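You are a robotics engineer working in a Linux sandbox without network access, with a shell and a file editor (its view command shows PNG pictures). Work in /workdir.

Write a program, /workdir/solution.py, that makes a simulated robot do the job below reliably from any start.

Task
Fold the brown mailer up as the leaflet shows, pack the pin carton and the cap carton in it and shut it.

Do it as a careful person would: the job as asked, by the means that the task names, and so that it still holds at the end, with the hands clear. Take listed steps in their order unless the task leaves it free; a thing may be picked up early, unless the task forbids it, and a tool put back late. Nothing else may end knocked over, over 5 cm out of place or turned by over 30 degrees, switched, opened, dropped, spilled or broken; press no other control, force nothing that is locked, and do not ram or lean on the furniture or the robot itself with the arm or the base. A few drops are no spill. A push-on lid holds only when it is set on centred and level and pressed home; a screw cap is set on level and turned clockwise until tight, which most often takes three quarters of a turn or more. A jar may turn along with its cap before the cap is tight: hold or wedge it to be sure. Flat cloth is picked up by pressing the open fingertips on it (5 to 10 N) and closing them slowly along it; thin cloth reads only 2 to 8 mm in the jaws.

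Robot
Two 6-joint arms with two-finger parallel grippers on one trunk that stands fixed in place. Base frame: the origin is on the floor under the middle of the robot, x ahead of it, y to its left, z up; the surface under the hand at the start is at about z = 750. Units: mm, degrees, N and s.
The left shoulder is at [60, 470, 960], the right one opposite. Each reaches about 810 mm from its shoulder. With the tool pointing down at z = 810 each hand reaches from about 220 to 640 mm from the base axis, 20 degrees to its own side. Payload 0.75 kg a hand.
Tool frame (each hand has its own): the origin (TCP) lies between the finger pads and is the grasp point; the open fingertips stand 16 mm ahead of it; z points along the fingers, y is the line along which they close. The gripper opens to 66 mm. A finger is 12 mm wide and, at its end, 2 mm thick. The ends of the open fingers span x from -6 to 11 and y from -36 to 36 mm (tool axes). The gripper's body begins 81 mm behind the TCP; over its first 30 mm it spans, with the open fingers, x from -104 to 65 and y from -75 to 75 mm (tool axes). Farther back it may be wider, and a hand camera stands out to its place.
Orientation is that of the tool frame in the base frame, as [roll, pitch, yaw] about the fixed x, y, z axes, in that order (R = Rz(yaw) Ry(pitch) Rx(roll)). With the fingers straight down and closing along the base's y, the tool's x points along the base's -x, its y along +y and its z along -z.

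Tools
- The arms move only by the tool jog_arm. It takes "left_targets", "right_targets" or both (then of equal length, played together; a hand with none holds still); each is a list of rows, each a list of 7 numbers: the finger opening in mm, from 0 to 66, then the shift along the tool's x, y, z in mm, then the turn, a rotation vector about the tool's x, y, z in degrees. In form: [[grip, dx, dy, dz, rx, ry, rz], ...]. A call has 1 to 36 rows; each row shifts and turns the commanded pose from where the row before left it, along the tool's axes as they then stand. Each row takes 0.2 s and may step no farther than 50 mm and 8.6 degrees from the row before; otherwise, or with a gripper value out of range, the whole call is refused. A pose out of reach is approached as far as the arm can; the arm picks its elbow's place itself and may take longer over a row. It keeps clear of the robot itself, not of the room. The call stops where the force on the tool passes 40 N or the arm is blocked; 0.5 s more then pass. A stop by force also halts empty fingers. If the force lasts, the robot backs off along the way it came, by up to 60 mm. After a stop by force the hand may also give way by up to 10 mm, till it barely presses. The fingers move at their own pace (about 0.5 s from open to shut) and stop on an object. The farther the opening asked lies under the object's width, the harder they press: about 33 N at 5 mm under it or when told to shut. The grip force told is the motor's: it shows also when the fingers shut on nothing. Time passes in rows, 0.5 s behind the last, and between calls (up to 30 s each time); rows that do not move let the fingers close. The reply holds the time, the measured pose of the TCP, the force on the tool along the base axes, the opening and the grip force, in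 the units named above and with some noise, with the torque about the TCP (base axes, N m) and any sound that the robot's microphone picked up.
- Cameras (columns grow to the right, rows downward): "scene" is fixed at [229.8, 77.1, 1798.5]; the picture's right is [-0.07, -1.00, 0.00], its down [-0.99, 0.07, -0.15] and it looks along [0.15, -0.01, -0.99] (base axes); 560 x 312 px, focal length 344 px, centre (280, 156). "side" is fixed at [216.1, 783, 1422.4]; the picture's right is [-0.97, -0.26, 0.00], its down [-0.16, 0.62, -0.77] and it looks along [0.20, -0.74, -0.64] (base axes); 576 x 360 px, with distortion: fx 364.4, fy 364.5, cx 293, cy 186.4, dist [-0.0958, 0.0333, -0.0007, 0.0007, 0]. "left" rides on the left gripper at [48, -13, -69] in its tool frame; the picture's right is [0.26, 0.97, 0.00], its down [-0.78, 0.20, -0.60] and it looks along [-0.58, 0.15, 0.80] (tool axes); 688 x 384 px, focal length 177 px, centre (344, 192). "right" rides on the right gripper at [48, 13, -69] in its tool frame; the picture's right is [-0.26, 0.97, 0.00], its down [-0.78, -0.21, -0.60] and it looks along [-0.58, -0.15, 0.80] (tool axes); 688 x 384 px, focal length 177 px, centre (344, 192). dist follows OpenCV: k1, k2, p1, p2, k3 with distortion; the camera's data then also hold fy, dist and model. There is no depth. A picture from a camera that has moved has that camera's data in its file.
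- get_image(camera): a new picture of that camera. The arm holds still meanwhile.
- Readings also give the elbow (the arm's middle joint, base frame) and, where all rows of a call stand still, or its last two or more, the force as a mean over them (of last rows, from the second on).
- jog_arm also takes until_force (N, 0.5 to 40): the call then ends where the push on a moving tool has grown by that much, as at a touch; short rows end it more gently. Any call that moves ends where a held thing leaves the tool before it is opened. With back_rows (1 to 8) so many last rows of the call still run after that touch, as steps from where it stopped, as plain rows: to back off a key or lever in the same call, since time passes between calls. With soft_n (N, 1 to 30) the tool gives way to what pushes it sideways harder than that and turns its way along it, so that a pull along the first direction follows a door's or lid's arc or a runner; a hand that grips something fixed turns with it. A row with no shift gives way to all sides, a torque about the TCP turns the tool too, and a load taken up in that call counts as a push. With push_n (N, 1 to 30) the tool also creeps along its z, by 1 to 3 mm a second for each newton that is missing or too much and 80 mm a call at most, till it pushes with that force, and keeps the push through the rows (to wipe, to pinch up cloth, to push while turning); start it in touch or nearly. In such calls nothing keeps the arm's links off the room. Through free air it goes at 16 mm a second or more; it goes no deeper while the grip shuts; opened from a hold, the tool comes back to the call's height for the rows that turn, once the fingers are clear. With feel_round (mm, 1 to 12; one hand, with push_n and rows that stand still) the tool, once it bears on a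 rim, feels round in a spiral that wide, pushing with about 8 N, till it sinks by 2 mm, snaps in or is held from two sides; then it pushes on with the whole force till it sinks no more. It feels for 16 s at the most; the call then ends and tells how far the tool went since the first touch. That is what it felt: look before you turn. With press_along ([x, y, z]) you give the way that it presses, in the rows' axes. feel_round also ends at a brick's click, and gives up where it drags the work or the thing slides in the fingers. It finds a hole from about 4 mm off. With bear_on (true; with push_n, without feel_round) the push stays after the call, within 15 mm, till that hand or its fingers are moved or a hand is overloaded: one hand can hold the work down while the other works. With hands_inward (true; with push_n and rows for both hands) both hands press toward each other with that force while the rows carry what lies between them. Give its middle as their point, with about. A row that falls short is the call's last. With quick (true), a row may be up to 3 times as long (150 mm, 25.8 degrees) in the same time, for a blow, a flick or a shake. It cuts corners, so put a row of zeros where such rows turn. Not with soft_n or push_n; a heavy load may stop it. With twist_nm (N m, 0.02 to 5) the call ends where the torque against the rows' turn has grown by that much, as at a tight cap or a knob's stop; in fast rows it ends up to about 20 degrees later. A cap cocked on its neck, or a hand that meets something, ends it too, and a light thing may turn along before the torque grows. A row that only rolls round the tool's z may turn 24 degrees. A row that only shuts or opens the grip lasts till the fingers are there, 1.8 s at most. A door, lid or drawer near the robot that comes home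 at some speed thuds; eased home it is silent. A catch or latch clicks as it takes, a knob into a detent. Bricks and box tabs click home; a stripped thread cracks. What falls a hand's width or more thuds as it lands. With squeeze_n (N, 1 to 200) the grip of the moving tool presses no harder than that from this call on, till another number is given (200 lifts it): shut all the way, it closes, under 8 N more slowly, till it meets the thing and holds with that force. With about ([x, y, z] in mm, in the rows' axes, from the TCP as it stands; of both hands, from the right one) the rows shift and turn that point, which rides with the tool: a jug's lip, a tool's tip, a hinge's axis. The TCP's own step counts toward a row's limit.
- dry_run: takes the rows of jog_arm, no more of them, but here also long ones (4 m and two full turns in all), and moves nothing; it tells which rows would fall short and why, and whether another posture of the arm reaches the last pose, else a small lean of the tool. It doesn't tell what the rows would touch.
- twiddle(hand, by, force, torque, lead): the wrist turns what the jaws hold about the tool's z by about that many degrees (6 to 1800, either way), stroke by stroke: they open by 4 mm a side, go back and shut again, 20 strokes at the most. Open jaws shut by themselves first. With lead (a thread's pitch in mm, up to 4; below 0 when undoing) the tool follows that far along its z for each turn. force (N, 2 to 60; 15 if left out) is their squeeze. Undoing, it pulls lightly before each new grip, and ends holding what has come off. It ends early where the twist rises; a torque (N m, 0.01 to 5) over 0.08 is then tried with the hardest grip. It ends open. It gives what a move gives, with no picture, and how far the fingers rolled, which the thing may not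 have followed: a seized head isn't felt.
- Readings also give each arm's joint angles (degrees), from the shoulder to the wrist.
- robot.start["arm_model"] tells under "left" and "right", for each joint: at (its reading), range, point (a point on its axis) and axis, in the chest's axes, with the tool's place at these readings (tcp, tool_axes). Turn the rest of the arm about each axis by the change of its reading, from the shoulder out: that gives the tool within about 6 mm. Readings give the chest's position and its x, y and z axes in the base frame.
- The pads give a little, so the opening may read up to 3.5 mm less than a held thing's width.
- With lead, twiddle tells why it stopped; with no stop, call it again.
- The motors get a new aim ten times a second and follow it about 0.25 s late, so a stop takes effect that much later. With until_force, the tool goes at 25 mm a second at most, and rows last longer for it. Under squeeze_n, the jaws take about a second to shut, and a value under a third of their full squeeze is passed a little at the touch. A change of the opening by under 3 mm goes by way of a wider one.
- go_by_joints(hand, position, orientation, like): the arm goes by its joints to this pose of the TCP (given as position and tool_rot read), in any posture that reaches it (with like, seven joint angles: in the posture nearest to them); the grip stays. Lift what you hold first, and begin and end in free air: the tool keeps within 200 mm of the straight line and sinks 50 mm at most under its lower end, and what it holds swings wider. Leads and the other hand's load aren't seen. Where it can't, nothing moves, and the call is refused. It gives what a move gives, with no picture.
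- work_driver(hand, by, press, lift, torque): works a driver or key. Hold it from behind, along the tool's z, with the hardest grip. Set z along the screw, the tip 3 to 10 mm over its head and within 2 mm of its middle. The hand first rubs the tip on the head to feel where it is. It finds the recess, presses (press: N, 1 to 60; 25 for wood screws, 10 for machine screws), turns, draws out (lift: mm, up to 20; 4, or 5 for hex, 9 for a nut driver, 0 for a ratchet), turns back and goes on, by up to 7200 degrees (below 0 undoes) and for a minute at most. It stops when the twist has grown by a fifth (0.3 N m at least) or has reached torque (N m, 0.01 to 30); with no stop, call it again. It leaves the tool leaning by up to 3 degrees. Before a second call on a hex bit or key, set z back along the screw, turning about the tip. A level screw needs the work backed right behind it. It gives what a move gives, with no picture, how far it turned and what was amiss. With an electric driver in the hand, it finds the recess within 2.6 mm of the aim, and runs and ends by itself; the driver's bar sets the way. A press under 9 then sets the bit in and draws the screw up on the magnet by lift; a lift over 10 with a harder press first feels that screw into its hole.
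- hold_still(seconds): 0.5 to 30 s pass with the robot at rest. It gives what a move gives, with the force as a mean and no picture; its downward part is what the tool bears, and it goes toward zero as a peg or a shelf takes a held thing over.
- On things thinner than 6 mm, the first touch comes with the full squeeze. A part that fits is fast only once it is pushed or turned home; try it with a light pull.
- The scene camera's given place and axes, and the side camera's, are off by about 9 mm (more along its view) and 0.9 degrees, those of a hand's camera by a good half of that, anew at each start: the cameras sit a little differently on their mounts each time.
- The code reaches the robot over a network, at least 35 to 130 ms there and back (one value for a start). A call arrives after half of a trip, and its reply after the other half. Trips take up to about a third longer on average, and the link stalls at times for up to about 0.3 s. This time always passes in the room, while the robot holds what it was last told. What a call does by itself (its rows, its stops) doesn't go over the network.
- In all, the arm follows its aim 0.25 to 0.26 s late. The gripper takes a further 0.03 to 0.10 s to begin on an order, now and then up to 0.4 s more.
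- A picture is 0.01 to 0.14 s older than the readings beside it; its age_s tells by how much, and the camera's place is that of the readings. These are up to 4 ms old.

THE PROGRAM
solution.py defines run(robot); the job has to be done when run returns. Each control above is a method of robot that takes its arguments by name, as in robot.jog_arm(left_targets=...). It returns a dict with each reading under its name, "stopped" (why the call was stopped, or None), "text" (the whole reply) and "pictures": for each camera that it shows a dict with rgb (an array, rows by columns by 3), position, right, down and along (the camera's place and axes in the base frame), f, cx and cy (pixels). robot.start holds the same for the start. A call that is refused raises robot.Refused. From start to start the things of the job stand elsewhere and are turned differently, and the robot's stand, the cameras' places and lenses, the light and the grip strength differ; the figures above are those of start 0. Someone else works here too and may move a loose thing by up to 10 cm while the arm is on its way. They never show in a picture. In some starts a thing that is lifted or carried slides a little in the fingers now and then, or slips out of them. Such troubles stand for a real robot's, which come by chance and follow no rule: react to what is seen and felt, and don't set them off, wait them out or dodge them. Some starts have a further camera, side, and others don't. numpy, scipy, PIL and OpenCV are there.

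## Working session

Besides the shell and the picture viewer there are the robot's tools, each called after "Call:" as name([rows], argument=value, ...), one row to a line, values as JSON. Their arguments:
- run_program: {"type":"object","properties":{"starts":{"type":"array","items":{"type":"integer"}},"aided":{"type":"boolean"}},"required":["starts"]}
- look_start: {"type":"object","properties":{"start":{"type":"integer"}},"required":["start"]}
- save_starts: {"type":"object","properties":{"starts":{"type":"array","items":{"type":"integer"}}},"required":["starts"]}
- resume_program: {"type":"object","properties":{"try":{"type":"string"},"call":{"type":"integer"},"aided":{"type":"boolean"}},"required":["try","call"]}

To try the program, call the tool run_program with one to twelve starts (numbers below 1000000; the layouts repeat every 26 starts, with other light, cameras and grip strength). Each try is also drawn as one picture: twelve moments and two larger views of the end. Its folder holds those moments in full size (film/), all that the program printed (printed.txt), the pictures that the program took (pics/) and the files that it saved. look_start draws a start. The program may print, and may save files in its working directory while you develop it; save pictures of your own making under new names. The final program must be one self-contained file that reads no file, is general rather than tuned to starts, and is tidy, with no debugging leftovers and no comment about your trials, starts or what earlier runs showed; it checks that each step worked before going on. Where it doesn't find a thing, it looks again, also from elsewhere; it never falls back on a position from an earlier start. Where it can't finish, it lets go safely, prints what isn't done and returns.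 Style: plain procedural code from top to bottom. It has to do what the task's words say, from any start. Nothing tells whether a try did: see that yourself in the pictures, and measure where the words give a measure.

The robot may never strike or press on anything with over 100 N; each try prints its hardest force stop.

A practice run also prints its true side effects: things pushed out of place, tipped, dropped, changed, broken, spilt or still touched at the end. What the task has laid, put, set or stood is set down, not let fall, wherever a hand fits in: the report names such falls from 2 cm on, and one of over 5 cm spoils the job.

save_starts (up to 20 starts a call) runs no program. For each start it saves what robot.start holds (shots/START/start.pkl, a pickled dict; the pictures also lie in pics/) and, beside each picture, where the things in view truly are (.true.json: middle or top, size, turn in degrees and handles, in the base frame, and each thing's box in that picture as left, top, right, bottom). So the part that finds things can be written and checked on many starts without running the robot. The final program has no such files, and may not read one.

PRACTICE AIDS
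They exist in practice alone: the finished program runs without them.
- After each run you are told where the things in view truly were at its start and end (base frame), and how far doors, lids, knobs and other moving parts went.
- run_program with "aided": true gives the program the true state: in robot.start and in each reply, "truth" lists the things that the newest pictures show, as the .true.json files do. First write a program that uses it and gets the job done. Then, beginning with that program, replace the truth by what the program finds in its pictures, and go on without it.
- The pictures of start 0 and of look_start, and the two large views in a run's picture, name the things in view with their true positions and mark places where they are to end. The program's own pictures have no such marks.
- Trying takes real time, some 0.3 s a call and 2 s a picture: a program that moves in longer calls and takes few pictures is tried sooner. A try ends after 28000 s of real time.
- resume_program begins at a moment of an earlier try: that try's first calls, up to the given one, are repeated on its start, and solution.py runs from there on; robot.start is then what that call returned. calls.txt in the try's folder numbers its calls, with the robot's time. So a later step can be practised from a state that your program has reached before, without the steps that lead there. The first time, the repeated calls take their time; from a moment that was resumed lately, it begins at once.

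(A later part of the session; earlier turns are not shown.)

View /workdir/view/a.png

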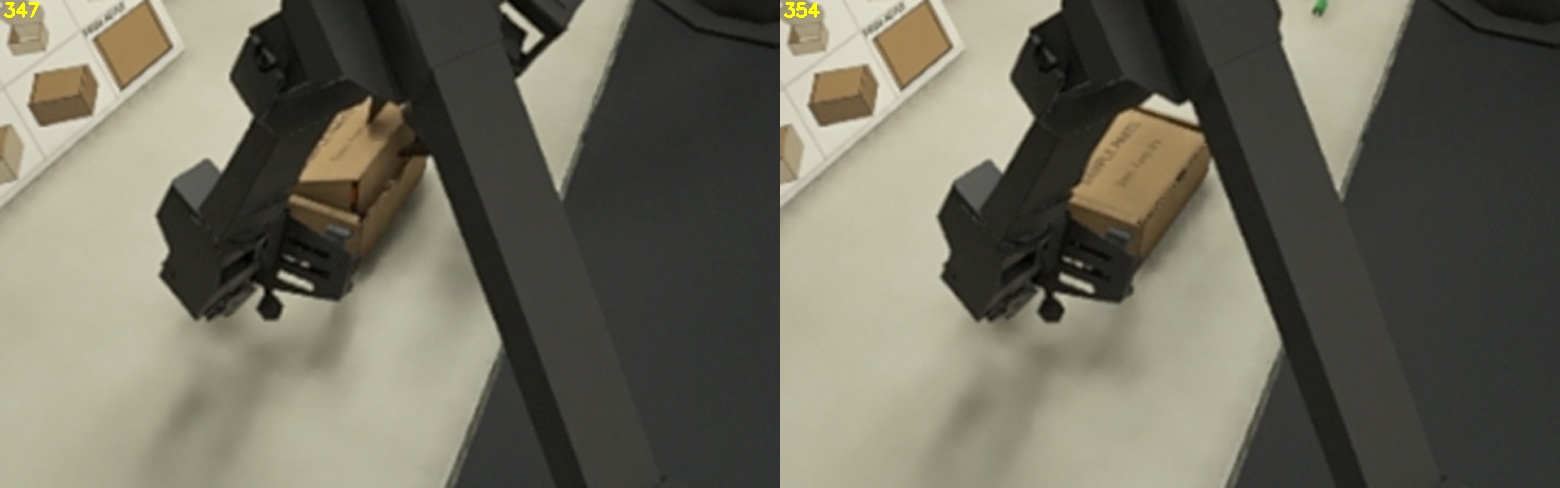

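```bash
cd /workdir; ls; wc -l src/* tools/*; cat mk.sh; cat src/a_core.py
```

```text
__pycache__
mk.sh
pics
runs
shots
solution.py
src
start0
tools
view
  250 src/a_core.py
  280 src/b_see.py
  266 src/c_fold.py
   34 src/d_pack.py
   77 src/e_shut.py
   63 src/z_dev.py
   12 tools/cal1.py
   34 tools/cal2.py
   14 tools/cal3.py
   18 tools/cal4.py
   69 tools/clear.py
   18 tools/geo.py
   68 tools/lib0.py
  141 tools/lib1.py
   56 tools/mock.py
   12 tools/mont.py
   17 tools/shape.py
   16 tools/t1.py
   26 tools/t2.py
   13 tools/t3.py
    5 tools/t4.py
    9 tools/t5.py
   15 tools/t6.py
   19 tools/v.py
   84 tools/vis.py
 1616 total
#!/bin/bash
cat /workdir/src/[a-y]_*.py /workdir/src/z_dev.py - > /workdir/solution.py; python3 -m py_compile /workdir/solution.py
import re

import numpy as np
import cv2
from scipy.ndimage import map_coordinates
from scipy.optimize import least_squares
from scipy.spatial.transform import Rotation

# ---------------------------------------------------------------- the arms

TABLE = 750.0
UPPER_ARM, FOREARM, HAND = 305.9, 300.0, 199.8
SIDE = {'left': 1, 'right': -1}
OTHER = {'left': 'right', 'right': 'left'}
GIVE = np.array([1.2, 0.22, 0.23, 4.0, 1.2, 4.0])           # degrees a joint yields per N m
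UP = np.array([0.0, 0.0, 1.0])
STATE = {}


class Trouble(Exception):
    """A step did not work."""


def turn(vector):
    return Rotation.from_rotvec(np.array(vector, float), degrees=True).as_matrix()


def turn_of(matrix):
    return Rotation.from_matrix(matrix).as_rotvec(degrees=True)


def heading(degrees):
    return np.array([np.cos(np.radians(degrees)), np.sin(np.radians(degrees)), 0.0])


def shoulder(hand):
    return np.array([60.0, 470.0 * SIDE[hand], 960.0])


def forward(hand, q):
    """TCP pose at the joint angles q, with a point on each joint's axis and the axis itself."""
    waist = turn([0, 0, q[0]])
    elbow = shoulder(hand) + UPPER_ARM * (waist @ turn([0, q[1] + 11.31 - 90, 0]))[:, 0]
    fore = waist @ turn([0, q[1] + q[2] - 90, 0])
    wrist = elbow + FOREARM * fore[:, 0]
    rolled = fore @ turn([q[3], 0, 0])
    end = rolled @ turn([0, q[4], 0]) @ turn([q[5], 0, 0])
    points = np.array([shoulder(hand), shoulder(hand), elbow, wrist, wrist, wrist])
    axes = np.array([UP, waist[:, 1], waist[:, 1], fore[:, 0], rolled[:, 1], end[:, 0]])
    return wrist + HAND * end[:, 0], np.stack([-end[:, 2], end[:, 1], end[:, 0]], 1), points, axes


def inverse(hand, position, rotation):
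    """Joint angles for a TCP pose, elbow up and wrist bent down."""
    wrist = position - HAND * rotation[:, 2] - shoulder(hand)
    reach = min(np.linalg.norm(wrist), UPPER_ARM + FOREARM - 0.01)
    rise = np.degrees(np.arctan2(wrist[2], np.hypot(wrist[0], wrist[1])))
    upper = rise + np.degrees(np.arccos((UPPER_ARM ** 2 + reach ** 2 - FOREARM ** 2) / (2 * UPPER_ARM * reach)))
    lower = rise - np.degrees(np.arccos((FOREARM ** 2 + reach ** 2 - UPPER_ARM ** 2) / (2 * FOREARM * reach)))
    waist = np.degrees(np.arctan2(wrist[1], wrist[0]))
    m = (turn([0, 0, waist]) @ turn([0, -lower, 0])).T @ np.stack([rotation[:, 2], rotation[:, 1], -rotation[:, 0]], 1)
    bends = np.degrees([np.arctan2(m[1, 0], -m[2, 0]), np.arccos(np.clip(m[0, 0], -1, 1)), np.arctan2(m[0, 1], m[0, 2])])
    return np.array([waist, 90 - 11.31 - upper, upper + 11.31 - lower, *bends])


def slack(hand, q):
    """How far each joint sags from its aim under the arm's weight, and how far it trails when moving, in degrees."""
    position, _, points, axes = forward(hand, q)
    elbow, wrist = points[2], points[3]
    weights = [(7.8, (points[0] + elbow) / 2), (7.4, (elbow + wrist) / 2), (7.8, (wrist + position) / 2 - 15 * axes[5])]
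    at_shoulder, at_elbow = (sum(weight * np.cross(UP, centre - points[joint]) @ axes[joint] / 1000
                                 for weight, centre in weights[joint - 1:]) for joint in (1, 2))
    return (np.array([0, 0.171 * at_shoulder, 0.15 * at_elbow, 0, 0.05, 0]),
            np.array([0.25, 0.1 * at_shoulder, 0.15 * at_elbow, 0.12, 0.12, 0.3]))


def comfortable(q):
    return q[1] < 68 and 22 < q[2] < 172 and abs(q[3]) < 168 and 10 < q[4] < 120 and abs(q[5]) < 168


def read_pose(hand):
    reply = STATE['reply']
    return np.array(reply[hand + '_position']), Rotation.from_euler('xyz', reply[hand + '_tool_rot'], degrees=True).as_matrix()


def true_joints(hand):
    return inverse(hand, *read_pose(hand)) + STATE[hand]['offsets']


def to_base(point):
    x, y, yaw = STATE['box']
    return np.array([x, y, TABLE]) + turn([0, 0, yaw]) @ np.array(point, float)


def to_box(point):
    x, y, yaw = STATE['box']
    return turn([0, 0, -yaw]) @ (np.array(point, float) - [x, y, TABLE])


def box_axes():
    return turn([0, 0, STATE['box'][2]])


def tilted(towards, lean, camera=180):
    """Tool orientation in the mailer's axes: camera towards one heading, then the body leaning towards another."""
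    x = heading(camera)
    return turn(lean * heading(towards + 90)) @ np.stack([x, np.cross(x, UP), -UP], 1)


def fingertip(finger, grip):
    """The end of one finger (finger is +1 or -1 along the tool's y), or the point between both (0), in tool axes."""
    return np.array([3.0, finger * (grip / 2 + 1), 16.0])


def where(hand, finger=0):
    """Where a fingertip is now, in the mailer's frame."""
    position, rotation = forward(hand, true_joints(hand))[:2]
    return to_box(position + rotation @ fingertip(finger, STATE['reply'][hand + '_grip_width']))


def opening(hand):
    return STATE['reply'][hand + '_grip_width']


def felt(hand):
    return box_axes().T @ np.array(STATE['reply'][hand + '_ft_force'])


def aim_again(hand, aim):
    """Set a hand's commanded pose outright; after a stop the robot has put it wherever the hand was."""
    q = inverse(hand, *aim)
    flip = -SIDE[hand]
    STATE['reply'] = STATE['robot'].go_by_joints(
        hand=hand, position=aim[0].tolist(), orientation=Rotation.from_matrix(aim[1]).as_euler('xyz', degrees=True).tolist(),
        like=[float(v) for v in (flip * q[0], q[1], 0, q[2], flip * q[3], q[4], flip * q[5])])
    STATE[hand]['aim'] = aim
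    return not STATE['reply']['stopped']


def play(hand, aims):
    """Send the arm through a list of (joint angles, finger opening)."""
    rows, poses = [], []
    aim = STATE[hand]['aim']
    for q, opening in aims:
        target = forward(hand, q)[:2]
        shift, twist = target[0] - aim[0], turn_of(aim[1].T @ target[1])
        parts = int(max(np.linalg.norm(shift) / 48, np.linalg.norm(twist) / 8.4)) + 1
        for _ in range(parts):
            rows.append([float(v) for v in (opening, *(aim[1].T @ shift / parts), *(twist / parts))])
            aim = (aim[0] + shift / parts, aim[1] @ turn(twist / parts))
            poses.append(aim)
    done = 0
    while done < len(rows):
        reply = STATE['reply'] = STATE['robot'].jog_arm(**{hand + '_targets': rows[done:done + 36]})
        STATE['clicked'] = STATE.get('clicked') or 'heard: click' in reply['text']
        if 'left the tool' in (reply['stopped'] or ''):
            done += int(re.search(r'row (\d+)', reply['stopped']).group(1))
            tell('lost', hand)
            if not any(aim_again(hand, poses[done - 1]) and aim_again(OTHER[hand], STATE[OTHER[hand]]['aim']) for _ in range(5)):
                stopped(hand)
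        elif reply['stopped'] or 'out of reach' in reply['text']:
            stopped(hand)
        else:
            done += 36
    STATE[hand]['aim'] = aim


def jump(hand, point, rotation, finger=0, grip=None):
    """Go by the joints, through free air, to put a fingertip at a point of the mailer's frame."""
    arm = STATE[hand]
    grip = arm['grip'] if grip is None else grip
    rotation = box_axes() @ rotation
    position = to_base(point) - rotation @ fingertip(finger, grip)
    q = inverse(hand, position, rotation)
    DEVHOOK(hand, q, None)
    if not comfortable(q):
        raise Trouble('the %s hand cannot reach there' % hand)
    first, last = inverse(hand, *arm['aim']), q - arm['offsets'] - slack(hand, q)[0]
    count = int(max(np.linalg.norm(position - arm['goal'][0]) / 40, np.linalg.norm(last - first) / 7.5)) + 2
    arm.update(goal=(position, rotation), grip=grip, push=np.zeros(3))
    play(hand, [(each, grip) for each in np.linspace(first, last, count + 1)[1:]])


def stopped(hand):
    """After a stop the robot aims at where its hands are."""
    for each in SIDE:
        STATE[each].update(aim=read_pose(each), goal=forward(each, true_joints(each))[:2], push=np.zeros(3))
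    raise Trouble('the %s hand was stopped: %s' % (hand, STATE['reply']['stopped'] or 'out of reach'))


def way(point=None, rotation=None, grip=None, push=None):
    """A waypoint in the mailer's frame; what is left out stays as it was. push is the force to exert there."""
    return point, rotation, grip, push


def move(hand, ways, finger=0, pace=20.0):
    """Lead a fingertip through the waypoints, pace mm a row, making up for the joints' sag, friction and give."""
    arm = STATE[hand]
    position, rotation = arm['goal']
    grip, push = arm['grip'], arm['push']
    stations = []
    for point, new_rotation, new_grip, new_push in ways:
        start = position + rotation @ fingertip(finger, grip)
        shift = np.zeros(3) if point is None else to_base(point) - start
        twist = np.zeros(3) if new_rotation is None else turn_of(box_axes() @ new_rotation @ rotation.T)
        widen = 0 if new_grip is None else new_grip - grip
        more = np.zeros(3) if new_push is None else box_axes() @ np.array(new_push, float) - push
        count = int(np.ceil(max(np.linalg.norm(shift) / pace, np.linalg.norm(twist) / min(6, pace / 1.5),
                                np.linalg.norm(more) / 4, abs(widen) / (pace if finger else 30), 0.1)))
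        for share in np.arange(1, count + 1) / count:
            turned = turn(share * twist) @ rotation
            tip = start + share * shift
            stations.append((tip - turned @ fingertip(finger, grip + share * widen), turned, grip + share * widen, push + share * more, tip))
        position, rotation, grip, push = stations[-1][:4]
    DEVHOOK(hand, stations, finger)
    before = true_joints(hand)
    last = inverse(hand, *arm['goal'])
    drive = np.zeros(6)
    aims = []
    for position, rotation, grip, push, tip in stations:
        q = inverse(hand, position, rotation)
        if not comfortable(q):
            raise Trouble('the %s hand cannot reach there' % hand)
        points, axes = forward(hand, q)[2:]
        drive = np.clip(drive + (q - (last if arm['push'].any() else before)) / 0.12, -1, 1)
        sag, trail = slack(hand, q)
        rest = q - arm['offsets'] - sag + GIVE * (np.cross(tip - points, push) * axes).sum(1) / 1000
        aims.append((rest + drive * trail, grip))
        before = last = q
    arm.update(goal=(position, rotation), grip=grip, push=push)
    play(hand, aims + [aims[-1], (rest, grip)])


def squeeze(hand, grip, newtons):
    """Bring the fingers to an opening without moving the hand; from now on they press no harder than this."""
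    STATE[hand]['grip'] = grip
    STATE['reply'] = STATE['robot'].jog_arm(**{hand + '_targets': [[float(grip), 0, 0, 0, 0, 0, 0]] * 2}, squeeze_n=newtons)


def pause(seconds):
    STATE['reply'] = STATE['robot'].hold_still(seconds=seconds)


def wake(robot):
    STATE.clear()
    STATE.update(robot=robot, reply=robot.start, box=np.zeros(3), angles={})
    for hand in SIDE:
        STATE[hand] = dict(offsets=np.zeros(6), mount=np.zeros(6), aim=read_pose(hand), goal=read_pose(hand),
                           grip=66.0, push=np.zeros(3))
```

```bash
cd /workdir; cat src/b_see.py
```

```text
# ---------------------------------------------------------------- the mailer's shape
# Its frame: the origin under the middle of the floor, a towards the lid, b to the left, z up.

CARD = 2.6
OUTLINES = {
    'floor': [(-51.5, -88.2), (51.5, -88.2), (51.5, 88.2), (-51.5, 88.2)],
    'front wall': [(-51.5, 84.8), (-110.4, 84.8), (-110.4, 9), (-104, 7), (-100.5, 0), (-104, -7), (-110.4, -9),
                   (-110.4, -84.8), (-51.5, -84.8)],
    'back wall': [(51.5, -84.8), (110.4, -84.8), (110.4, 84.8), (51.5, 84.8)],
    'lid': [(110.4, -76.9), (210, -76.9), (210, 76.9), (110.4, 76.9)],
    'tuck flap': [(210, -73), (247, -73), (258, -68), (263, -57), (263, 57), (258, 68), (247, 73), (210, 73)],
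}
HINGES = {'front wall': ('floor', 0, -51.5), 'back wall': ('floor', 0, 51.5), 'lid': ('back wall', 0, 110.4),
          'tuck flap': ('lid', 0, 210.0)}                 # parent, the axis across the crease, the crease's place
SIDE_PARTS = {
    'wing': ('lid', 76.9, [(114, 76.9), (203, 76.9), (203, 81), (186, 126), (160, 126), (140, 116), (124, 101), (114, 84)]),
    'back ear': ('back wall', 84.8, [(54.5, 84.8), (108.5, 84.8), (107, 104), (92, 130.6), (58, 130.6), (54.5, 126)]),
    'front ear': ('front wall', 84.8, [(-54.5, 84.8), (-108.5, 84.8), (-107, 104), (-92, 130.6), (-58, 130.6), (-54.5, 126)]),
    'outer wall': ('floor', 88.2, [(-51.5, 88.2), (51.5, 88.2), (51.5, 147.3), (-51.5, 147.3)]),
    'wall top': ('outer wall', 147.3, [(-48.5, 147.3), (48.5, 147.3), (48.5, 154), (-48.5, 154)]),
    'inner wall': ('wall top', 154.0, [(-48.5, 154), (48.5, 154), (46.3, 210), (10, 210), (9, 212.4),
                                       (-9, 212.4), (-10, 210), (-46.3, 210)]),
}
for _side, _sign in SIDE.items():
    for _name, (_parent, _crease, _outline) in SIDE_PARTS.items():
        OUTLINES[_side + ' ' + _name] = [(a, _sign * b) for a, b in _outline]
        HINGES[_side + ' ' + _name] = (_side + ' ' + _parent if _parent in SIDE_PARTS else _parent, 1, _sign * _crease)


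def edge_samples(outline):
    """Points along both rims of a panel, and the rim's direction at each."""
    corners = np.array(outline, float)
    points, directions = [], []
    for first, second in zip(corners, np.roll(corners, -1, 0)):
        length = np.linalg.norm(second - first)
        count = max(1, int(length / 4))
        for share in (np.arange(count) + 0.5) / count:
            for z in (0, CARD):
                points.append([*(first + share * (second - first)), z])
                directions.append([*((second - first) / length), 0])
    return np.array(points), np.array(directions)


SAMPLES = {name: edge_samples(outline) for name, outline in OUTLINES.items()}


def panel_poses(angles):
    poses = {'floor': (np.eye(3), np.zeros(3))}
    for name, (parent, across, crease) in HINGES.items():
        angle = np.radians(angles.get(name, 0.0)) * np.sign(crease)
        fold = np.eye(3)
        fold[across, across] = fold[2, 2] = np.cos(angle)
        fold[2, across], fold[across, 2] = np.sin(angle), -np.sin(angle)
        pivot = np.array([0, 0, CARD / 2])
        pivot[across] = crease
        rotation, origin = poses[parent]
        poses[name] = (rotation @ fold, origin + rotation @ (pivot - fold @ pivot))
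    return poses


def rim_points(angles, along=0.0):
    poses = panel_poses(angles)
    return np.vstack([(points + along * directions) @ poses[name][0].T + poses[name][1]
                      for name, (points, directions) in SAMPLES.items()])


# ---------------------------------------------------------------- seeing

def take(name):
    """A picture: brown is about 1 on card and 0 on the table, clear is 0 where the black robot hides the view."""
    picture = STATE['robot'].get_image(camera=name)['pictures'][name]
    return prepare(name, picture)


def prepare(name, picture):
    smooth = cv2.GaussianBlur(picture['rgb'].astype(np.float32), (0, 0), 0.7) + 6
    warmth = np.log(smooth[..., 0] / smooth[..., 2])
    light = smooth.max(2)
    counts, edges = np.histogram(warmth[light > 80], np.arange(-0.4, 1.2, 0.02))
    counts = np.convolve(counts, [1, 2, 3, 2, 1], 'same')
    grey = edges[np.argmax(np.sqrt(counts[:-18] * (counts[18:] + 0.002 * counts.max())) * (counts[:-18] + 1) ** 0.1)] + 0.01
    view = dict(name=name, brown=(warmth - grey) / 0.36, clear=(light > 50).astype(np.float32), smooth=smooth,
                axes=np.stack([picture['right'], picture['down'], picture['along']], 1), place=np.array(picture['position']),
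                lens=(picture['f'], picture['cx'] - 0.5, picture['cy'] - 0.5))
    if name in SIDE:
        place, axes = STATE[name]['camera']
        rotation = view['axes'] @ axes.T
        view['joints'] = inverse(name, view['place'] - rotation @ place, Rotation.from_matrix(rotation).as_matrix())
    return view


def camera_of(view, box, offsets=None, mount=None):
    """The camera's axes, place and lens in the frame of a mailer that lies at box = (x, y, yaw)."""
    axes, place = view['axes'], view['place']
    if view['name'] in SIDE:
        arm = STATE[view['name']]
        mount = arm['mount'] if mount is None else mount
        position, rotation = forward(view['name'], view['joints'] + (arm['offsets'] if offsets is None else offsets))[:2]
        axes, place = rotation @ arm['camera'][1] @ turn(mount[3:]), position + rotation @ (arm['camera'][0] + mount[:3])
    back = turn([0, 0, -box[2]])
    return back @ axes, back @ (place - [box[0], box[1], TABLE]), view['lens']


def nudged(camera, by):
    return turn(by[3:6]) @ camera[0], camera[1] + by[:3], camera[2]


def project(camera, points):
    axes, place, (focal, column, row) = camera
    seen = (points - place) @ axes
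    return np.array([column, row]) + focal * seen[..., :2] / np.maximum(seen[..., 2:], 8), seen[..., 2]


def sample(image, pixels):
    return map_coordinates(image, [pixels[..., 1], pixels[..., 0]], order=1)


def silhouette(camera, angles, shape):
    poses = panel_poses(angles)
    mask = np.zeros(shape, np.uint8)
    for name, outline in OUTLINES.items():
        corners = np.array(outline, float)
        rim = np.vstack([np.linspace(a, b, 4, endpoint=False) for a, b in zip(corners, np.roll(corners, -1, 0))])
        for z in (0, CARD / 2, CARD):
            pixels = project(camera, np.c_[rim, np.full(len(rim), z)] @ poses[name][0].T + poses[name][1])[0]
            cv2.fillPoly(mask, [np.round(np.clip(pixels, -4000, 4000) * 8).astype(np.int32)], 1, shift=3)
    return mask.astype(np.float32)


def rim_matches(view, camera, angles, reach):
    """Pair the model's outline with the nearest card-to-table edges of the picture, within reach pixels."""
    pixels, depth = project(camera, rim_points(angles))
    tangent = project(camera, rim_points(angles, 1.0))[0] - pixels
    normal = tangent[:, ::-1] * [1, -1] / (np.linalg.norm(tangent, axis=1, keepdims=True) + 1e-9)
    mask = silhouette(camera, angles, view['brown'].shape)
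    step = sample(mask, pixels - 1.6 * normal) - sample(mask, pixels + 1.6 * normal)
    normal *= np.where(step < 0, -1, 1)[:, None]
    outer = np.nonzero((np.abs(step) > 0.6) & (depth > 20) & (sample(mask, pixels + 5 * normal) < 0.3)
                       & (sample(mask, pixels - 4 * normal) > 0.7))[0]
    span = np.arange(-reach - 3, reach + 5)
    lines = pixels[outer, None] + span[None, :, None] * normal[outer, None]
    brown, clear = sample(view['brown'], lines), sample(view['clear'], lines) > 0.9
    k = np.arange(3, len(span) - 4)
    edge = ((brown[:, k] >= 0.5) & (brown[:, k + 1] < 0.5) & (brown[:, k - 2] > 0.65) & (brown[:, k - 2] < 1.7)
            & (brown[:, k + 3] < 0.4) & clear[:, k - 2] & clear[:, k] & clear[:, k + 1] & clear[:, k + 3])
    offset = span[k] + (brown[:, k] - 0.5) / np.maximum(brown[:, k] - brown[:, k + 1], 1e-6)
    nearest = np.argmin(np.where(edge, np.abs(offset), 1e9), 1)
    rows = np.arange(len(outer))
    found = edge[rows, nearest]
    index = outer[found]
    visible = clear[:, reach] & clear[:, reach + 6]
    return index, normal[index], pixels[index] + offset[rows, nearest][found, None] * normal[index], outer[visible]


def misses(camera, points, matches):
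    index, normal, pixels = matches[:3]
    return ((project(camera, points[index])[0] - pixels) * normal).sum(1)


def fit_outline(views, model, spread, reaches=(30, 22, 16, 11, 8, 6, 4, 3, 3)):
    """Adjust the parameters of model(x) -> (cameras, angles), each within about its spread, to the pictures' edges."""
    spread = np.array(spread, float)
    x = np.zeros(len(spread))
    for reach in reaches:
        cameras, angles = model(x * spread)
        matches = [rim_matches(view, camera, angles, reach) for view, camera in zip(views, cameras)]

        def errors(trial):
            cameras, angles = model(trial * spread)
            points = rim_points(angles)
            return np.concatenate([misses(camera, points, each) for camera, each in zip(cameras, matches)])

        error = errors(x)
        slopes = np.stack([(errors(x + 0.01 * unit) - error) * 100 for unit in np.eye(len(x))], 1)
        step, scale = np.zeros(len(x)), max(1.0, reach / 4)
        for _ in range(4):
            weights = 1 / (1 + ((error + slopes @ step) / scale) ** 2) / (3 * scale) ** 2
            information = slopes.T @ (slopes * weights[:, None]) + np.eye(len(x))
            step = -np.linalg.solve(information, slopes.T @ (weights * error) + x)
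        x = x + step
    doubt = np.sqrt(np.diag(np.linalg.inv(information))) * spread
    share = len(error) / max(40, sum(len(each[3]) for each in matches))
    return x * spread, doubt, share, matches


def plan_view(view, image, height, cell, centre, size):
    """An image laid out on a level plane of the base frame: rows run along x, columns along y."""
    steps = (np.arange(size) - size // 2) * cell
    x, y = np.meshgrid(centre[0] + steps, centre[1] + steps, indexing='ij')
    pixels, depth = project(camera_of(view, np.zeros(3)), np.stack([x, y, np.full(x.shape, height)], -1))
    return sample(image, pixels) * (depth > 20)


def find_blank(view):
    """Search a picture for the flat blank; gives (x, y, yaw) and how well it matches."""
    votes = np.where((view['brown'] > 0.5) & (view['brown'] < 1.6), 1.0, -1.0) * view['clear']
    plan = plan_view(view, votes, CARD, 4.0, (370, 0), 271).astype(np.float32)
    best = (-1e9, None)
    for yaw in range(-60, 61, 3):
        shape = np.zeros((151, 151), np.float32)
        for outline in OUTLINES.values():
            corners = np.array(outline) @ turn([0, 0, yaw])[:2, :2].T / 4 + 75
            cv2.fillPoly(shape, [np.round(corners[:, ::-1] * 8).astype(np.int32)], 1, shift=3)
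        scores = cv2.matchTemplate(plan, 1.5 * shape - 0.5 * cv2.dilate(shape, np.ones((11, 11))), cv2.TM_CCORR) / shape.sum()
        row, column = np.unravel_index(np.argmax(scores), scores.shape)
        if scores[row, column] > best[0]:
            best = (scores[row, column], np.array([370 + 4.0 * (row - 60), 4.0 * (column - 60), yaw]))
    return best[1], best[0]


def sight_blank(view):
    """The flat blank's place as one picture gives it, and that picture's edge matches; None if it is not seen well."""
    box, score = find_blank(view)
    camera = camera_of(view, box)
    _, _, share, matches = fit_outline([view], lambda x: ([nudged(camera, x)], {}), [15, 15, 12, 4, 4, 4],
                                       (40, 30, 22, 16, 11, 8, 6, 4, 3, 3))
    return (box, matches[0]) if score > 0.2 and share > 0.65 and len(matches[0][0]) > 100 else None


def solve_calibration(sightings):
    """Fit the blank's place and each arm's joint offsets and camera mount; gives each picture's mean miss."""
    spread = np.array([100, 100, 30] + [1.5, 1, 1, 4, 2, 3, 5, 5, 5, 0.6, 0.6, 0.6] * 2, float)
    start = np.r_[np.median([box for _, box, _ in sightings], 0), np.zeros(24)]
    points = rim_points({})

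    def errors(x):
        own = {'left': x[3:15], 'right': x[15:]}
        return [misses(camera_of(view, x[:3], own[view['name']][:6], own[view['name']][6:]), points, matches)
                for view, _, matches in sightings]

    x = least_squares(lambda x: np.concatenate([each / 8 for each in errors(x)] + [(x - start) / spread]), start, x_scale=spread).x
    STATE['box'] = x[:3]
    STATE['left'].update(offsets=x[3:9], mount=x[9:15])
    STATE['right'].update(offsets=x[15:21], mount=x[21:])
    return [np.abs(each).mean() for each in errors(x)]


def note_cameras():
    for hand in SIDE:
        picture = STATE['robot'].start['pictures'][hand]
        position, rotation = read_pose(hand)
        axes = np.stack([picture['right'], picture['down'], picture['along']], 1)
        STATE[hand]['camera'] = (rotation.T @ (np.array(picture['position']) - position), rotation.T @ axes)


def rest(hand):
    """Take a hand up and out to its own side."""
    box, STATE['box'] = STATE['box'], np.zeros(3)
    try:
        jump(hand, (330, 330 * SIDE[hand], 200), tilted(0, 0))
    finally:
        STATE['box'] = box


def calibrate():
    """Look at the flat blank from several postures of each arm, to learn where it lies and how the arms misread."""
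    postures = [((-60, 30, 130), 0, 0, 180), ((-30, 150, 75), 90, 45, 180), ((-30, 40, 100), 135, 35, 180),
                ((0, 120, 105), 0, 0, 90), ((0, 100, 85), 90, 40, 90)]
    guess = np.array([350.0, 0, 0])
    sightings = []
    for hand, side in SIDE.items():
        rest(OTHER[hand])
        for (a, b, z), towards, lean, camera in postures:
            STATE['box'] = np.array([np.clip(guess[0], 330, 400), side * max(side * guess[1], -20), 0])
            jump(hand, (a, side * b, z), tilted(side * towards, lean, side * camera))
            view = take(hand)
            sighting = sight_blank(view)
            if sighting:
                sightings.append((view, *sighting))
                guess = sighting[0]
    for _ in range(3):
        if min(sum(view['name'] == hand for view, _, _ in sightings) for hand in SIDE) < 4:
            return False
        miss = solve_calibration(sightings)
        if max(miss) < 1.5:
            return True
        del sightings[int(np.argmax(miss))]
    return False
```

```bash
cd /workdir; cat src/c_fold.py
```

```text
# ---------------------------------------------------------------- folding

def on_flap(crease, outwards, radius, angle, behind=0.0):
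    """A point of a flap that is hinged on the table at crease and lay towards outwards; behind is off its outer face."""
    out, angle = heading(outwards), np.radians(angle)
    return (np.array([*crease, CARD / 2]) + radius * (np.cos(angle) * out + np.sin(angle) * UP)
            + behind * (np.sin(angle) * out - np.cos(angle) * UP))


def hold(hand, spot, rotation, force=16, grip=0):
    """Press the fingertips on the card, so that it stays put while the other hand folds."""
    spot = np.array([*spot, CARD])
    move(hand, [way(spot + 10 * UP - 25 * rotation[:, 2], rotation, grip)], pace=35)
    move(hand, [way(spot + 8 * UP)], pace=12)
    move(hand, [way(spot, push=-force * UP)], pace=3)


def let_go(hand, rise=40):
    move(hand, [way(push=np.zeros(3)), way(where(hand) + 10 * UP),
                way(where(hand) + 10 * UP - rise * box_axes().T @ STATE[hand]['goal'][1][:, 2])], pace=15)


def swing(outwards, angle, along=0.0, across=0.0):
    """A vector given along a rising flap, from its crease outwards, and across it, the way it folds."""
    out, angle = heading(outwards), np.radians(angle)
    return along * (np.cos(angle) * out + np.sin(angle) * UP) + across * (np.cos(angle) * UP - np.sin(angle) * out)


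def peel(hand, crease, outwards, length, rotation, force):
    """Bend a flat flap up a little: the lower fingertip slides along the table, leans on its edge and lifts it by friction."""
    out = heading(outwards)
    finger = -1 if rotation[2, 1] > 0 else 1
    edge = on_flap(crease, outwards, length + 1, 0)
    move(hand, [way(edge + 10 * out + 30 * UP, rotation, 66)], finger, pace=35)
    move(hand, [way(edge + 10 * out + 6 * UP)], finger, pace=12)
    move(hand, [way(edge + 9 * out - UP, push=-3 * UP)], finger, pace=3)
    tell('down', hand, finger)
    bias = (where(hand, finger) - edge)[2] * UP
    move(hand, [way(edge + bias, push=-3 * UP - 2.5 * out), way(push=-2.5 * UP - (force + 1.5) * out)], finger, pace=3)
    tell('edge', hand, finger)
    bias += (where(hand, finger) - edge) @ out * out
    move(hand, [way(edge + bias), way(edge + bias + 4 * UP, push=-force * out)], finger, pace=1)
    tell('lift', hand, finger)
    move(hand, [way(on_flap(crease, outwards, length + 1, angle) + bias, push=swing(outwards, angle, -force, 1))
                for angle in range(8, 49, 4)], finger, pace=2.5)
    sunk = (edge + bias - where(hand, finger)) @ swing(outwards, 48, 1) + (length + 1) * (1 - np.cos(np.radians(48)))
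    tell('peel %.1f' % sunk, hand, finger)
    pause(2)
    move(hand, [way(push=np.zeros(3)), way(on_flap(crease, outwards, length + 18, 36))], finger, pace=10)
    tell('set', hand, finger)
    return sunk < 5


def handle(panel, point, inwards, angles, flip=1):
    """The pose of a hand that pinches a panel at a point of the flat blank, fingers pointing towards inwards."""
    rotation, origin = panel_poses(angles)[panel]
    along = heading(inwards)
    return rotation @ [*point, CARD / 2] + origin, rotation @ np.stack([np.cross(flip * UP, along), flip * UP, along], 1)



def on_panel(panel, point, angles, behind=0.0):
    """Where a point of the flat blank is at these fold angles; behind is off the panel's outer face."""
    rotation, origin = panel_poses(angles)[panel]
    return rotation @ [*point, -behind] + origin


def own(hand, towards, lean, camera):
    """A tool orientation given for the left hand, mirrored for the right one."""
    return tilted(SIDE[hand] * towards, lean, SIDE[hand] * camera)


def slide(hand, box):
    """Drag the mailer to another place with the fingertips that press on it."""
    point, rotation = where(hand), box_axes().T @ STATE[hand]['goal'][1]
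    push = box_axes().T @ STATE[hand]['push']
    before = to_base(point)
    STATE['box'] = np.array(box, float)
    point[2] = CARD
    off = point - to_box(before)
    move(hand, [way(point, rotation, push=-7 * UP + 4 * off / np.linalg.norm(off))], pace=6)
    move(hand, [way(push=push)]); tell('slid', hand)


def fold_front_wall():
    crease = (-51.5, 28)
    jump('right', (-110, -150, 130), tilted(180, 6, -90), 1)
    move('right', [way((-112, 28, 70))], 1, pace=40)
    move('left', [way(push=(-2, 0, -17))])
    peel('right', crease, 180, 58.9, tilted(180, 6, -90), 4.5)
    move('left', [way(push=-15 * UP)])
    move('right', [way((-122, 28, 20), tilted(180, 14, -90)), way((-120, 28, 5))], 1, pace=10); tell('low', 'right', 1)

    def at(angle):
        lean, grip = (np.interp(angle, [5, 40, 70, 115], values) for values in ([18, 30, 38, 50], [66, 66, 55, 26]))
        return way(on_flap(crease, 180, 47, angle), tilted(180, lean, -90), grip, swing(180, angle, 0, angle / 70))

    move('right', [at(angle) for angle in range(4, 45, 5)], 1, pace=5); tell('44', 'right', 1)
    move('right', [at(angle) for angle in range(50, 146, 5)], 1, pace=7); tell('140', 'right', 1)
    pause(8)
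    move('right', [way(on_flap(crease, 180, 52, 115, 2), push=np.zeros(3), grip=50), way(on_flap(crease, 180, 60, 80, 6), grip=66),
                   way((-90, 10, 110))], 1, pace=12); tell('front', 'right', 1)
    STATE['angles']['front wall'] = 82


def fold_back_wall():
    def grasp(angle, inwards):
        angles = {'back wall': angle, 'lid': np.interp(angle, [60, 140], [0, -5]), 'right wing': np.interp(angle, [0, 70], [45, 0])}
        return handle('right wing', (170, -87), inwards, angles, -1)

    jump('left', (150, 60, 110), tilted(90, 40))
    hold('left', (168, 20), tilted(90, 40), 18)
    jump('right', (173, -150, 110), tilted(-90, 35), -1)
    peel('right', (175, -76.9), -90, 49.5, tilted(-90, 35), 7)
    move('right', [way((160, -170, 90), grip=44)], -1)
    point, rotation = grasp(0, 80)
    jump('right', (160, -170, 90), rotation, 1)
    move('right', [way((168, -143, 8))], 1, pace=15)
    move('right', [way((168, -140, 0), push=-2 * UP), way((170, -105, 0)), way((170, -95, 4), push=np.zeros(3)), way((170, -86, 7)),
                   way(grip=10)], 1, pace=5)
    move('right', [way(point, rotation, 0)], pace=5); tell('clamp', 'right')
    let_go('left', 70)
    move('left', [way((0, 142, 60), own('left', 90, 40, 90), 66)], pace=30)
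    hold('left', (0, 142), own('left', 90, 40, 90), 15, 66)
    move('right', [way(*grasp(angle, 80)) for angle in range(5, 26, 5)]
         + [way(grip=10), way(), way(), way(*grasp(30, 110)), way(grip=0), way(), way()]
         + [way(*grasp(angle, 110), push=swing(0, angle, 0, angle / 70)) for angle in range(35, 146, 5)], pace=11); tell('140', 'right')
    pause(8)
    move('right', [way(*grasp(angle, 110), push=np.zeros(3)) for angle in range(140, 80, -5)] + [way(grip=40), way((60, -190, 160))], pace=15); tell('back', 'right')
    STATE['angles'].update({'back wall': 82, 'right wing': 12})
    rest('right')
    let_go('left', 20)
    move('left', [way((0, 190, 60), own('left', 90, 44, 180), 0), way((20, 130, 35))])
    hold('left', (20, 76), own('left', 93, 46, 180), 14)


def pin_floor(hand, spot=(-4, 50), lean=25):
    spot = (spot[0], spot[1] * SIDE[hand])
    rotation = own(hand, 114, lean, 0)
    jump(hand, (-30, 110 * SIDE[hand], 130), rotation)
    move(hand, [way(np.array([*spot, CARD]) - 80 * rotation[:, 2], grip=0)], pace=35)
    hold(hand, spot, rotation, 14)


def pin_side(hand):
    rotation = own(hand, 90, 40, 90)
    jump(hand, (0, 220 * SIDE[hand], 110), rotation, grip=66)
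    hold(hand, (0, 146 * SIDE[hand]), rotation, 15, 66)


def press_back_wall(hand):
    side = SIDE[hand]

    def at(angle, b=66, behind=4, rise=0, force=0):
        towards, lean = (np.interp(angle, [80, 105, 140], values) for values in ([60, 48, 40], [57, 48, 30]))
        return way(on_panel('back wall', (103, side * b), {'back wall': angle}, behind) + rise * UP, own(hand, towards, lean, 180), 0,
                   swing(0, angle, 0, force))

    start = min(STATE['angles']['back wall'], 82)
    jump(hand, (20, 240 * side, 130), own(hand, 70, 50, 180), grip=0)
    move(hand, [at(start, 190, 22, 30), at(start, 120, 20), at(start, 66, 14)], pace=25); tell('behind', hand)
    move(hand, [at(angle, force=angle / 100) for angle in range(int(start), 141, 6)], pace=6); tell('140', hand)
    move(hand, [way(where(hand) + swing(0, 140, 0, 10), push=swing(0, 158, 0, 18))], pace=3); tell('147', hand)
    pause(10)
    move(hand, [at(angle) for angle in range(140, 85, -6)] + [at(84, 66, 12), at(84, 130, 18), at(84, 200, 20, 50)], pace=15); tell('back', hand)
    STATE['angles']['back wall'] = 88


def fold_ear(hand, end):
    panel, side = hand + ' %s ear' % end, SIDE[hand]

    def at(angle, behind=4, shift=(0, 0, 0)):
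        radius = np.interp(angle, [30, 80, 110, 145], [31, 26, 30, 38])
        spot = (51.5 + np.interp(angle, [-10, 60, 150], [10, 19, 13]) if end == 'back' else -65, side * (84.8 + radius))
        towards = np.interp(angle, [0, 60], [78, 106])
        rotation = own(hand, towards, 54, towards - 3) if end == 'back' else own(hand, np.interp(angle, [0, 60], [98, 90]), 47, 195)
        return way(on_panel(panel, spot, {**STATE['angles'], panel: angle}, behind) + np.array(shift) * [1, side, 1], rotation, 0)

    jump(hand, *at(-20, 30, (0, 120, 90))[:2], grip=0)
    move(hand, [at(-20, 30, (0, 80, 45)), at(-20, 30, (0, 40, 8)), at(-20, 30, (0, 9, 0))], pace=30)
    for first in range(-18, 120, 56):
        move(hand, [at(angle) for angle in range(first, first + 57, 8)], pace=7); tell('%d' % (first + 56), hand)
    STATE['angles'][panel] = 84
    pause(7)
    move(hand, [at(125, 6), at(105, 7), at(85, 8), at(76, 12, (0, 12, 2)), at(76, 12, (0, 80, 55)), at(76, 12, (0, 120, 100))], pace=12); tell(panel, hand)


def clamp_front_wall(hand, angle, spot=34, lean=32):
    """Pinch the front wall from above and press it down, which holds the box and leaves its inside free."""
    side = SIDE[hand]
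    point, rotation = handle('front wall', (-88, spot * side), -lean * side, {'front wall': angle}, side)
    back = -rotation[:, 2]
    jump(hand, point + 130 * back + [-10, 0, 0], rotation, grip=50)
    move(hand, [way(point + 70 * back + [-6, 0, 0])], pace=30)
    move(hand, [way(point + 16 * rotation[:, 2])], pace=15)
    move(hand, [way(grip=12), way(grip=0), way(), way()], pace=10); tell('clamp', hand)
    move(hand, [way(push=-19 * UP)]); tell('press', hand)
    STATE['angles']['front wall'] = angle


def straighten_front_wall(hand):
    point, rotation = handle('front wall', (-88, 34 * SIDE[hand]), -32 * SIDE[hand], {'front wall': 91}, SIDE[hand])
    move(hand, [way(point + 16 * rotation[:, 2], rotation)], pace=2)


def release_front_wall(hand):
    back = -box_axes().T @ STATE[hand]['goal'][1][:, 2]
    move(hand, [way(push=np.zeros(3)), way(grip=40), way(), way(where(hand) + 75 * back), way(where(hand) + 130 * back)], pace=20)


def prop_back_wall(hand):
    """Push the lid's wing forwards until the back wall stands upright."""
    side = SIDE[hand]

    def at(angle, b=100, behind=5):
        return way(on_panel('lid', (172, side * b), {'back wall': angle}, behind), own(hand, 72, 62, 180), 0)

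    jump(hand, *at(62, 210)[:2], grip=0)
    move(hand, [at(62)], pace=25)
    move(hand, [at(80), at(95)], pace=7); tell('prop', hand)
    move(hand, [at(80)], pace=2)
    move(hand, [at(72), at(72, 210)], pace=25); tell('nudged', hand)


def roll_side_wall(hand, peeled=False):
    side = SIDE[hand]
    inner, outer = hand + ' inner wall', hand + ' outer wall'
    finger = -side

    def at(up, top, over, reach, lean, tilt, grip):
        point = on_panel(inner, (0, (154 + reach) * side), {outer: up, hand + ' wall top': top, inner: over}, 1)
        if up == 90:
            grip = min(55, (90 - side * point[1]) / np.cos(np.radians(lean)) - 2)
        return way(point, turn([0, -tilt, 0]) @ own(hand, 90, lean, 180), grip)

    if not peeled:
        any(peel(hand, (-26, 152 * side), 90 * side, 58, own(hand, 90, 30, 180), 5) for _ in range(2))
        move(hand, [way((-10, 230 * side, 40), own(hand, 90, 46, 180), 0), way((-10, 222 * side, 7))], finger, pace=15); tell('low', hand, finger)
        mark('low' + hand)
    move(hand, [at(*each) for each in ((0, 0, 9, 46, 46, 0, 0), (6, 4, 30, 44, 46, 0, 0), (25, 9, 38, 42, 46, 0, 0), (50, 12, 50, 40, 48, 0, 0),
                                       (64, 12, 62, 38, 48, 0, 55), (72, 12, 78, 36, 48, 0, 50), (90, 12, 82, 35, 35, 6, 0))], finger, pace=7); tell('over', hand, finger)
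    for each in ((90, 12, 104, 35, 27, 12, 0), (90, 12, 125, 37, 20, 18, 0), (90, 30, 125, 37, 12, 25, 0)):
        move(hand, [at(*each)], finger, pace=5); tell('comb', hand, finger)
    lock_side_wall(hand)


def lock_side_wall(hand):
    """Pinch the doubled wall and rock the hand: outwards lifts the tab over the floor, inwards presses it into its slot."""
    side = SIDE[hand]

    def at(lean, width, grip=0, height=24):
        return way((0, side * (89.5 - width / 2), height), turn([-side * lean, 0, 0]) @ turn([0, -28, 0]) @ tilted(0, 0), grip)

    move(hand, [at(6, 28, 28, 26), at(0, 24, 24)], pace=5)
    squeeze(hand, 0, 200); tell('pinch', hand)
    STATE['clicked'] = False
    for out, back in ((5, -7), (10, -10), (14, -13)):
        move(hand, [at(out, 13)], pace=3); tell('out', hand)
        if opening(hand) < 14:
            move(hand, [at(0, 10), at(back, 10)], pace=3); tell('in', hand)
        if STATE['clicked']:
            break
    move(hand, [at(0, 10), at(0, 10, 30), at(0, 10, 30, 75), way((-25, side * 130, 130), grip=30)], pace=15); tell('locked', hand)
    STATE['angles'].update({hand + ' outer wall': 90, hand + ' wall top': 85, hand + ' inner wall': 95})
    return STATE['clicked']
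```

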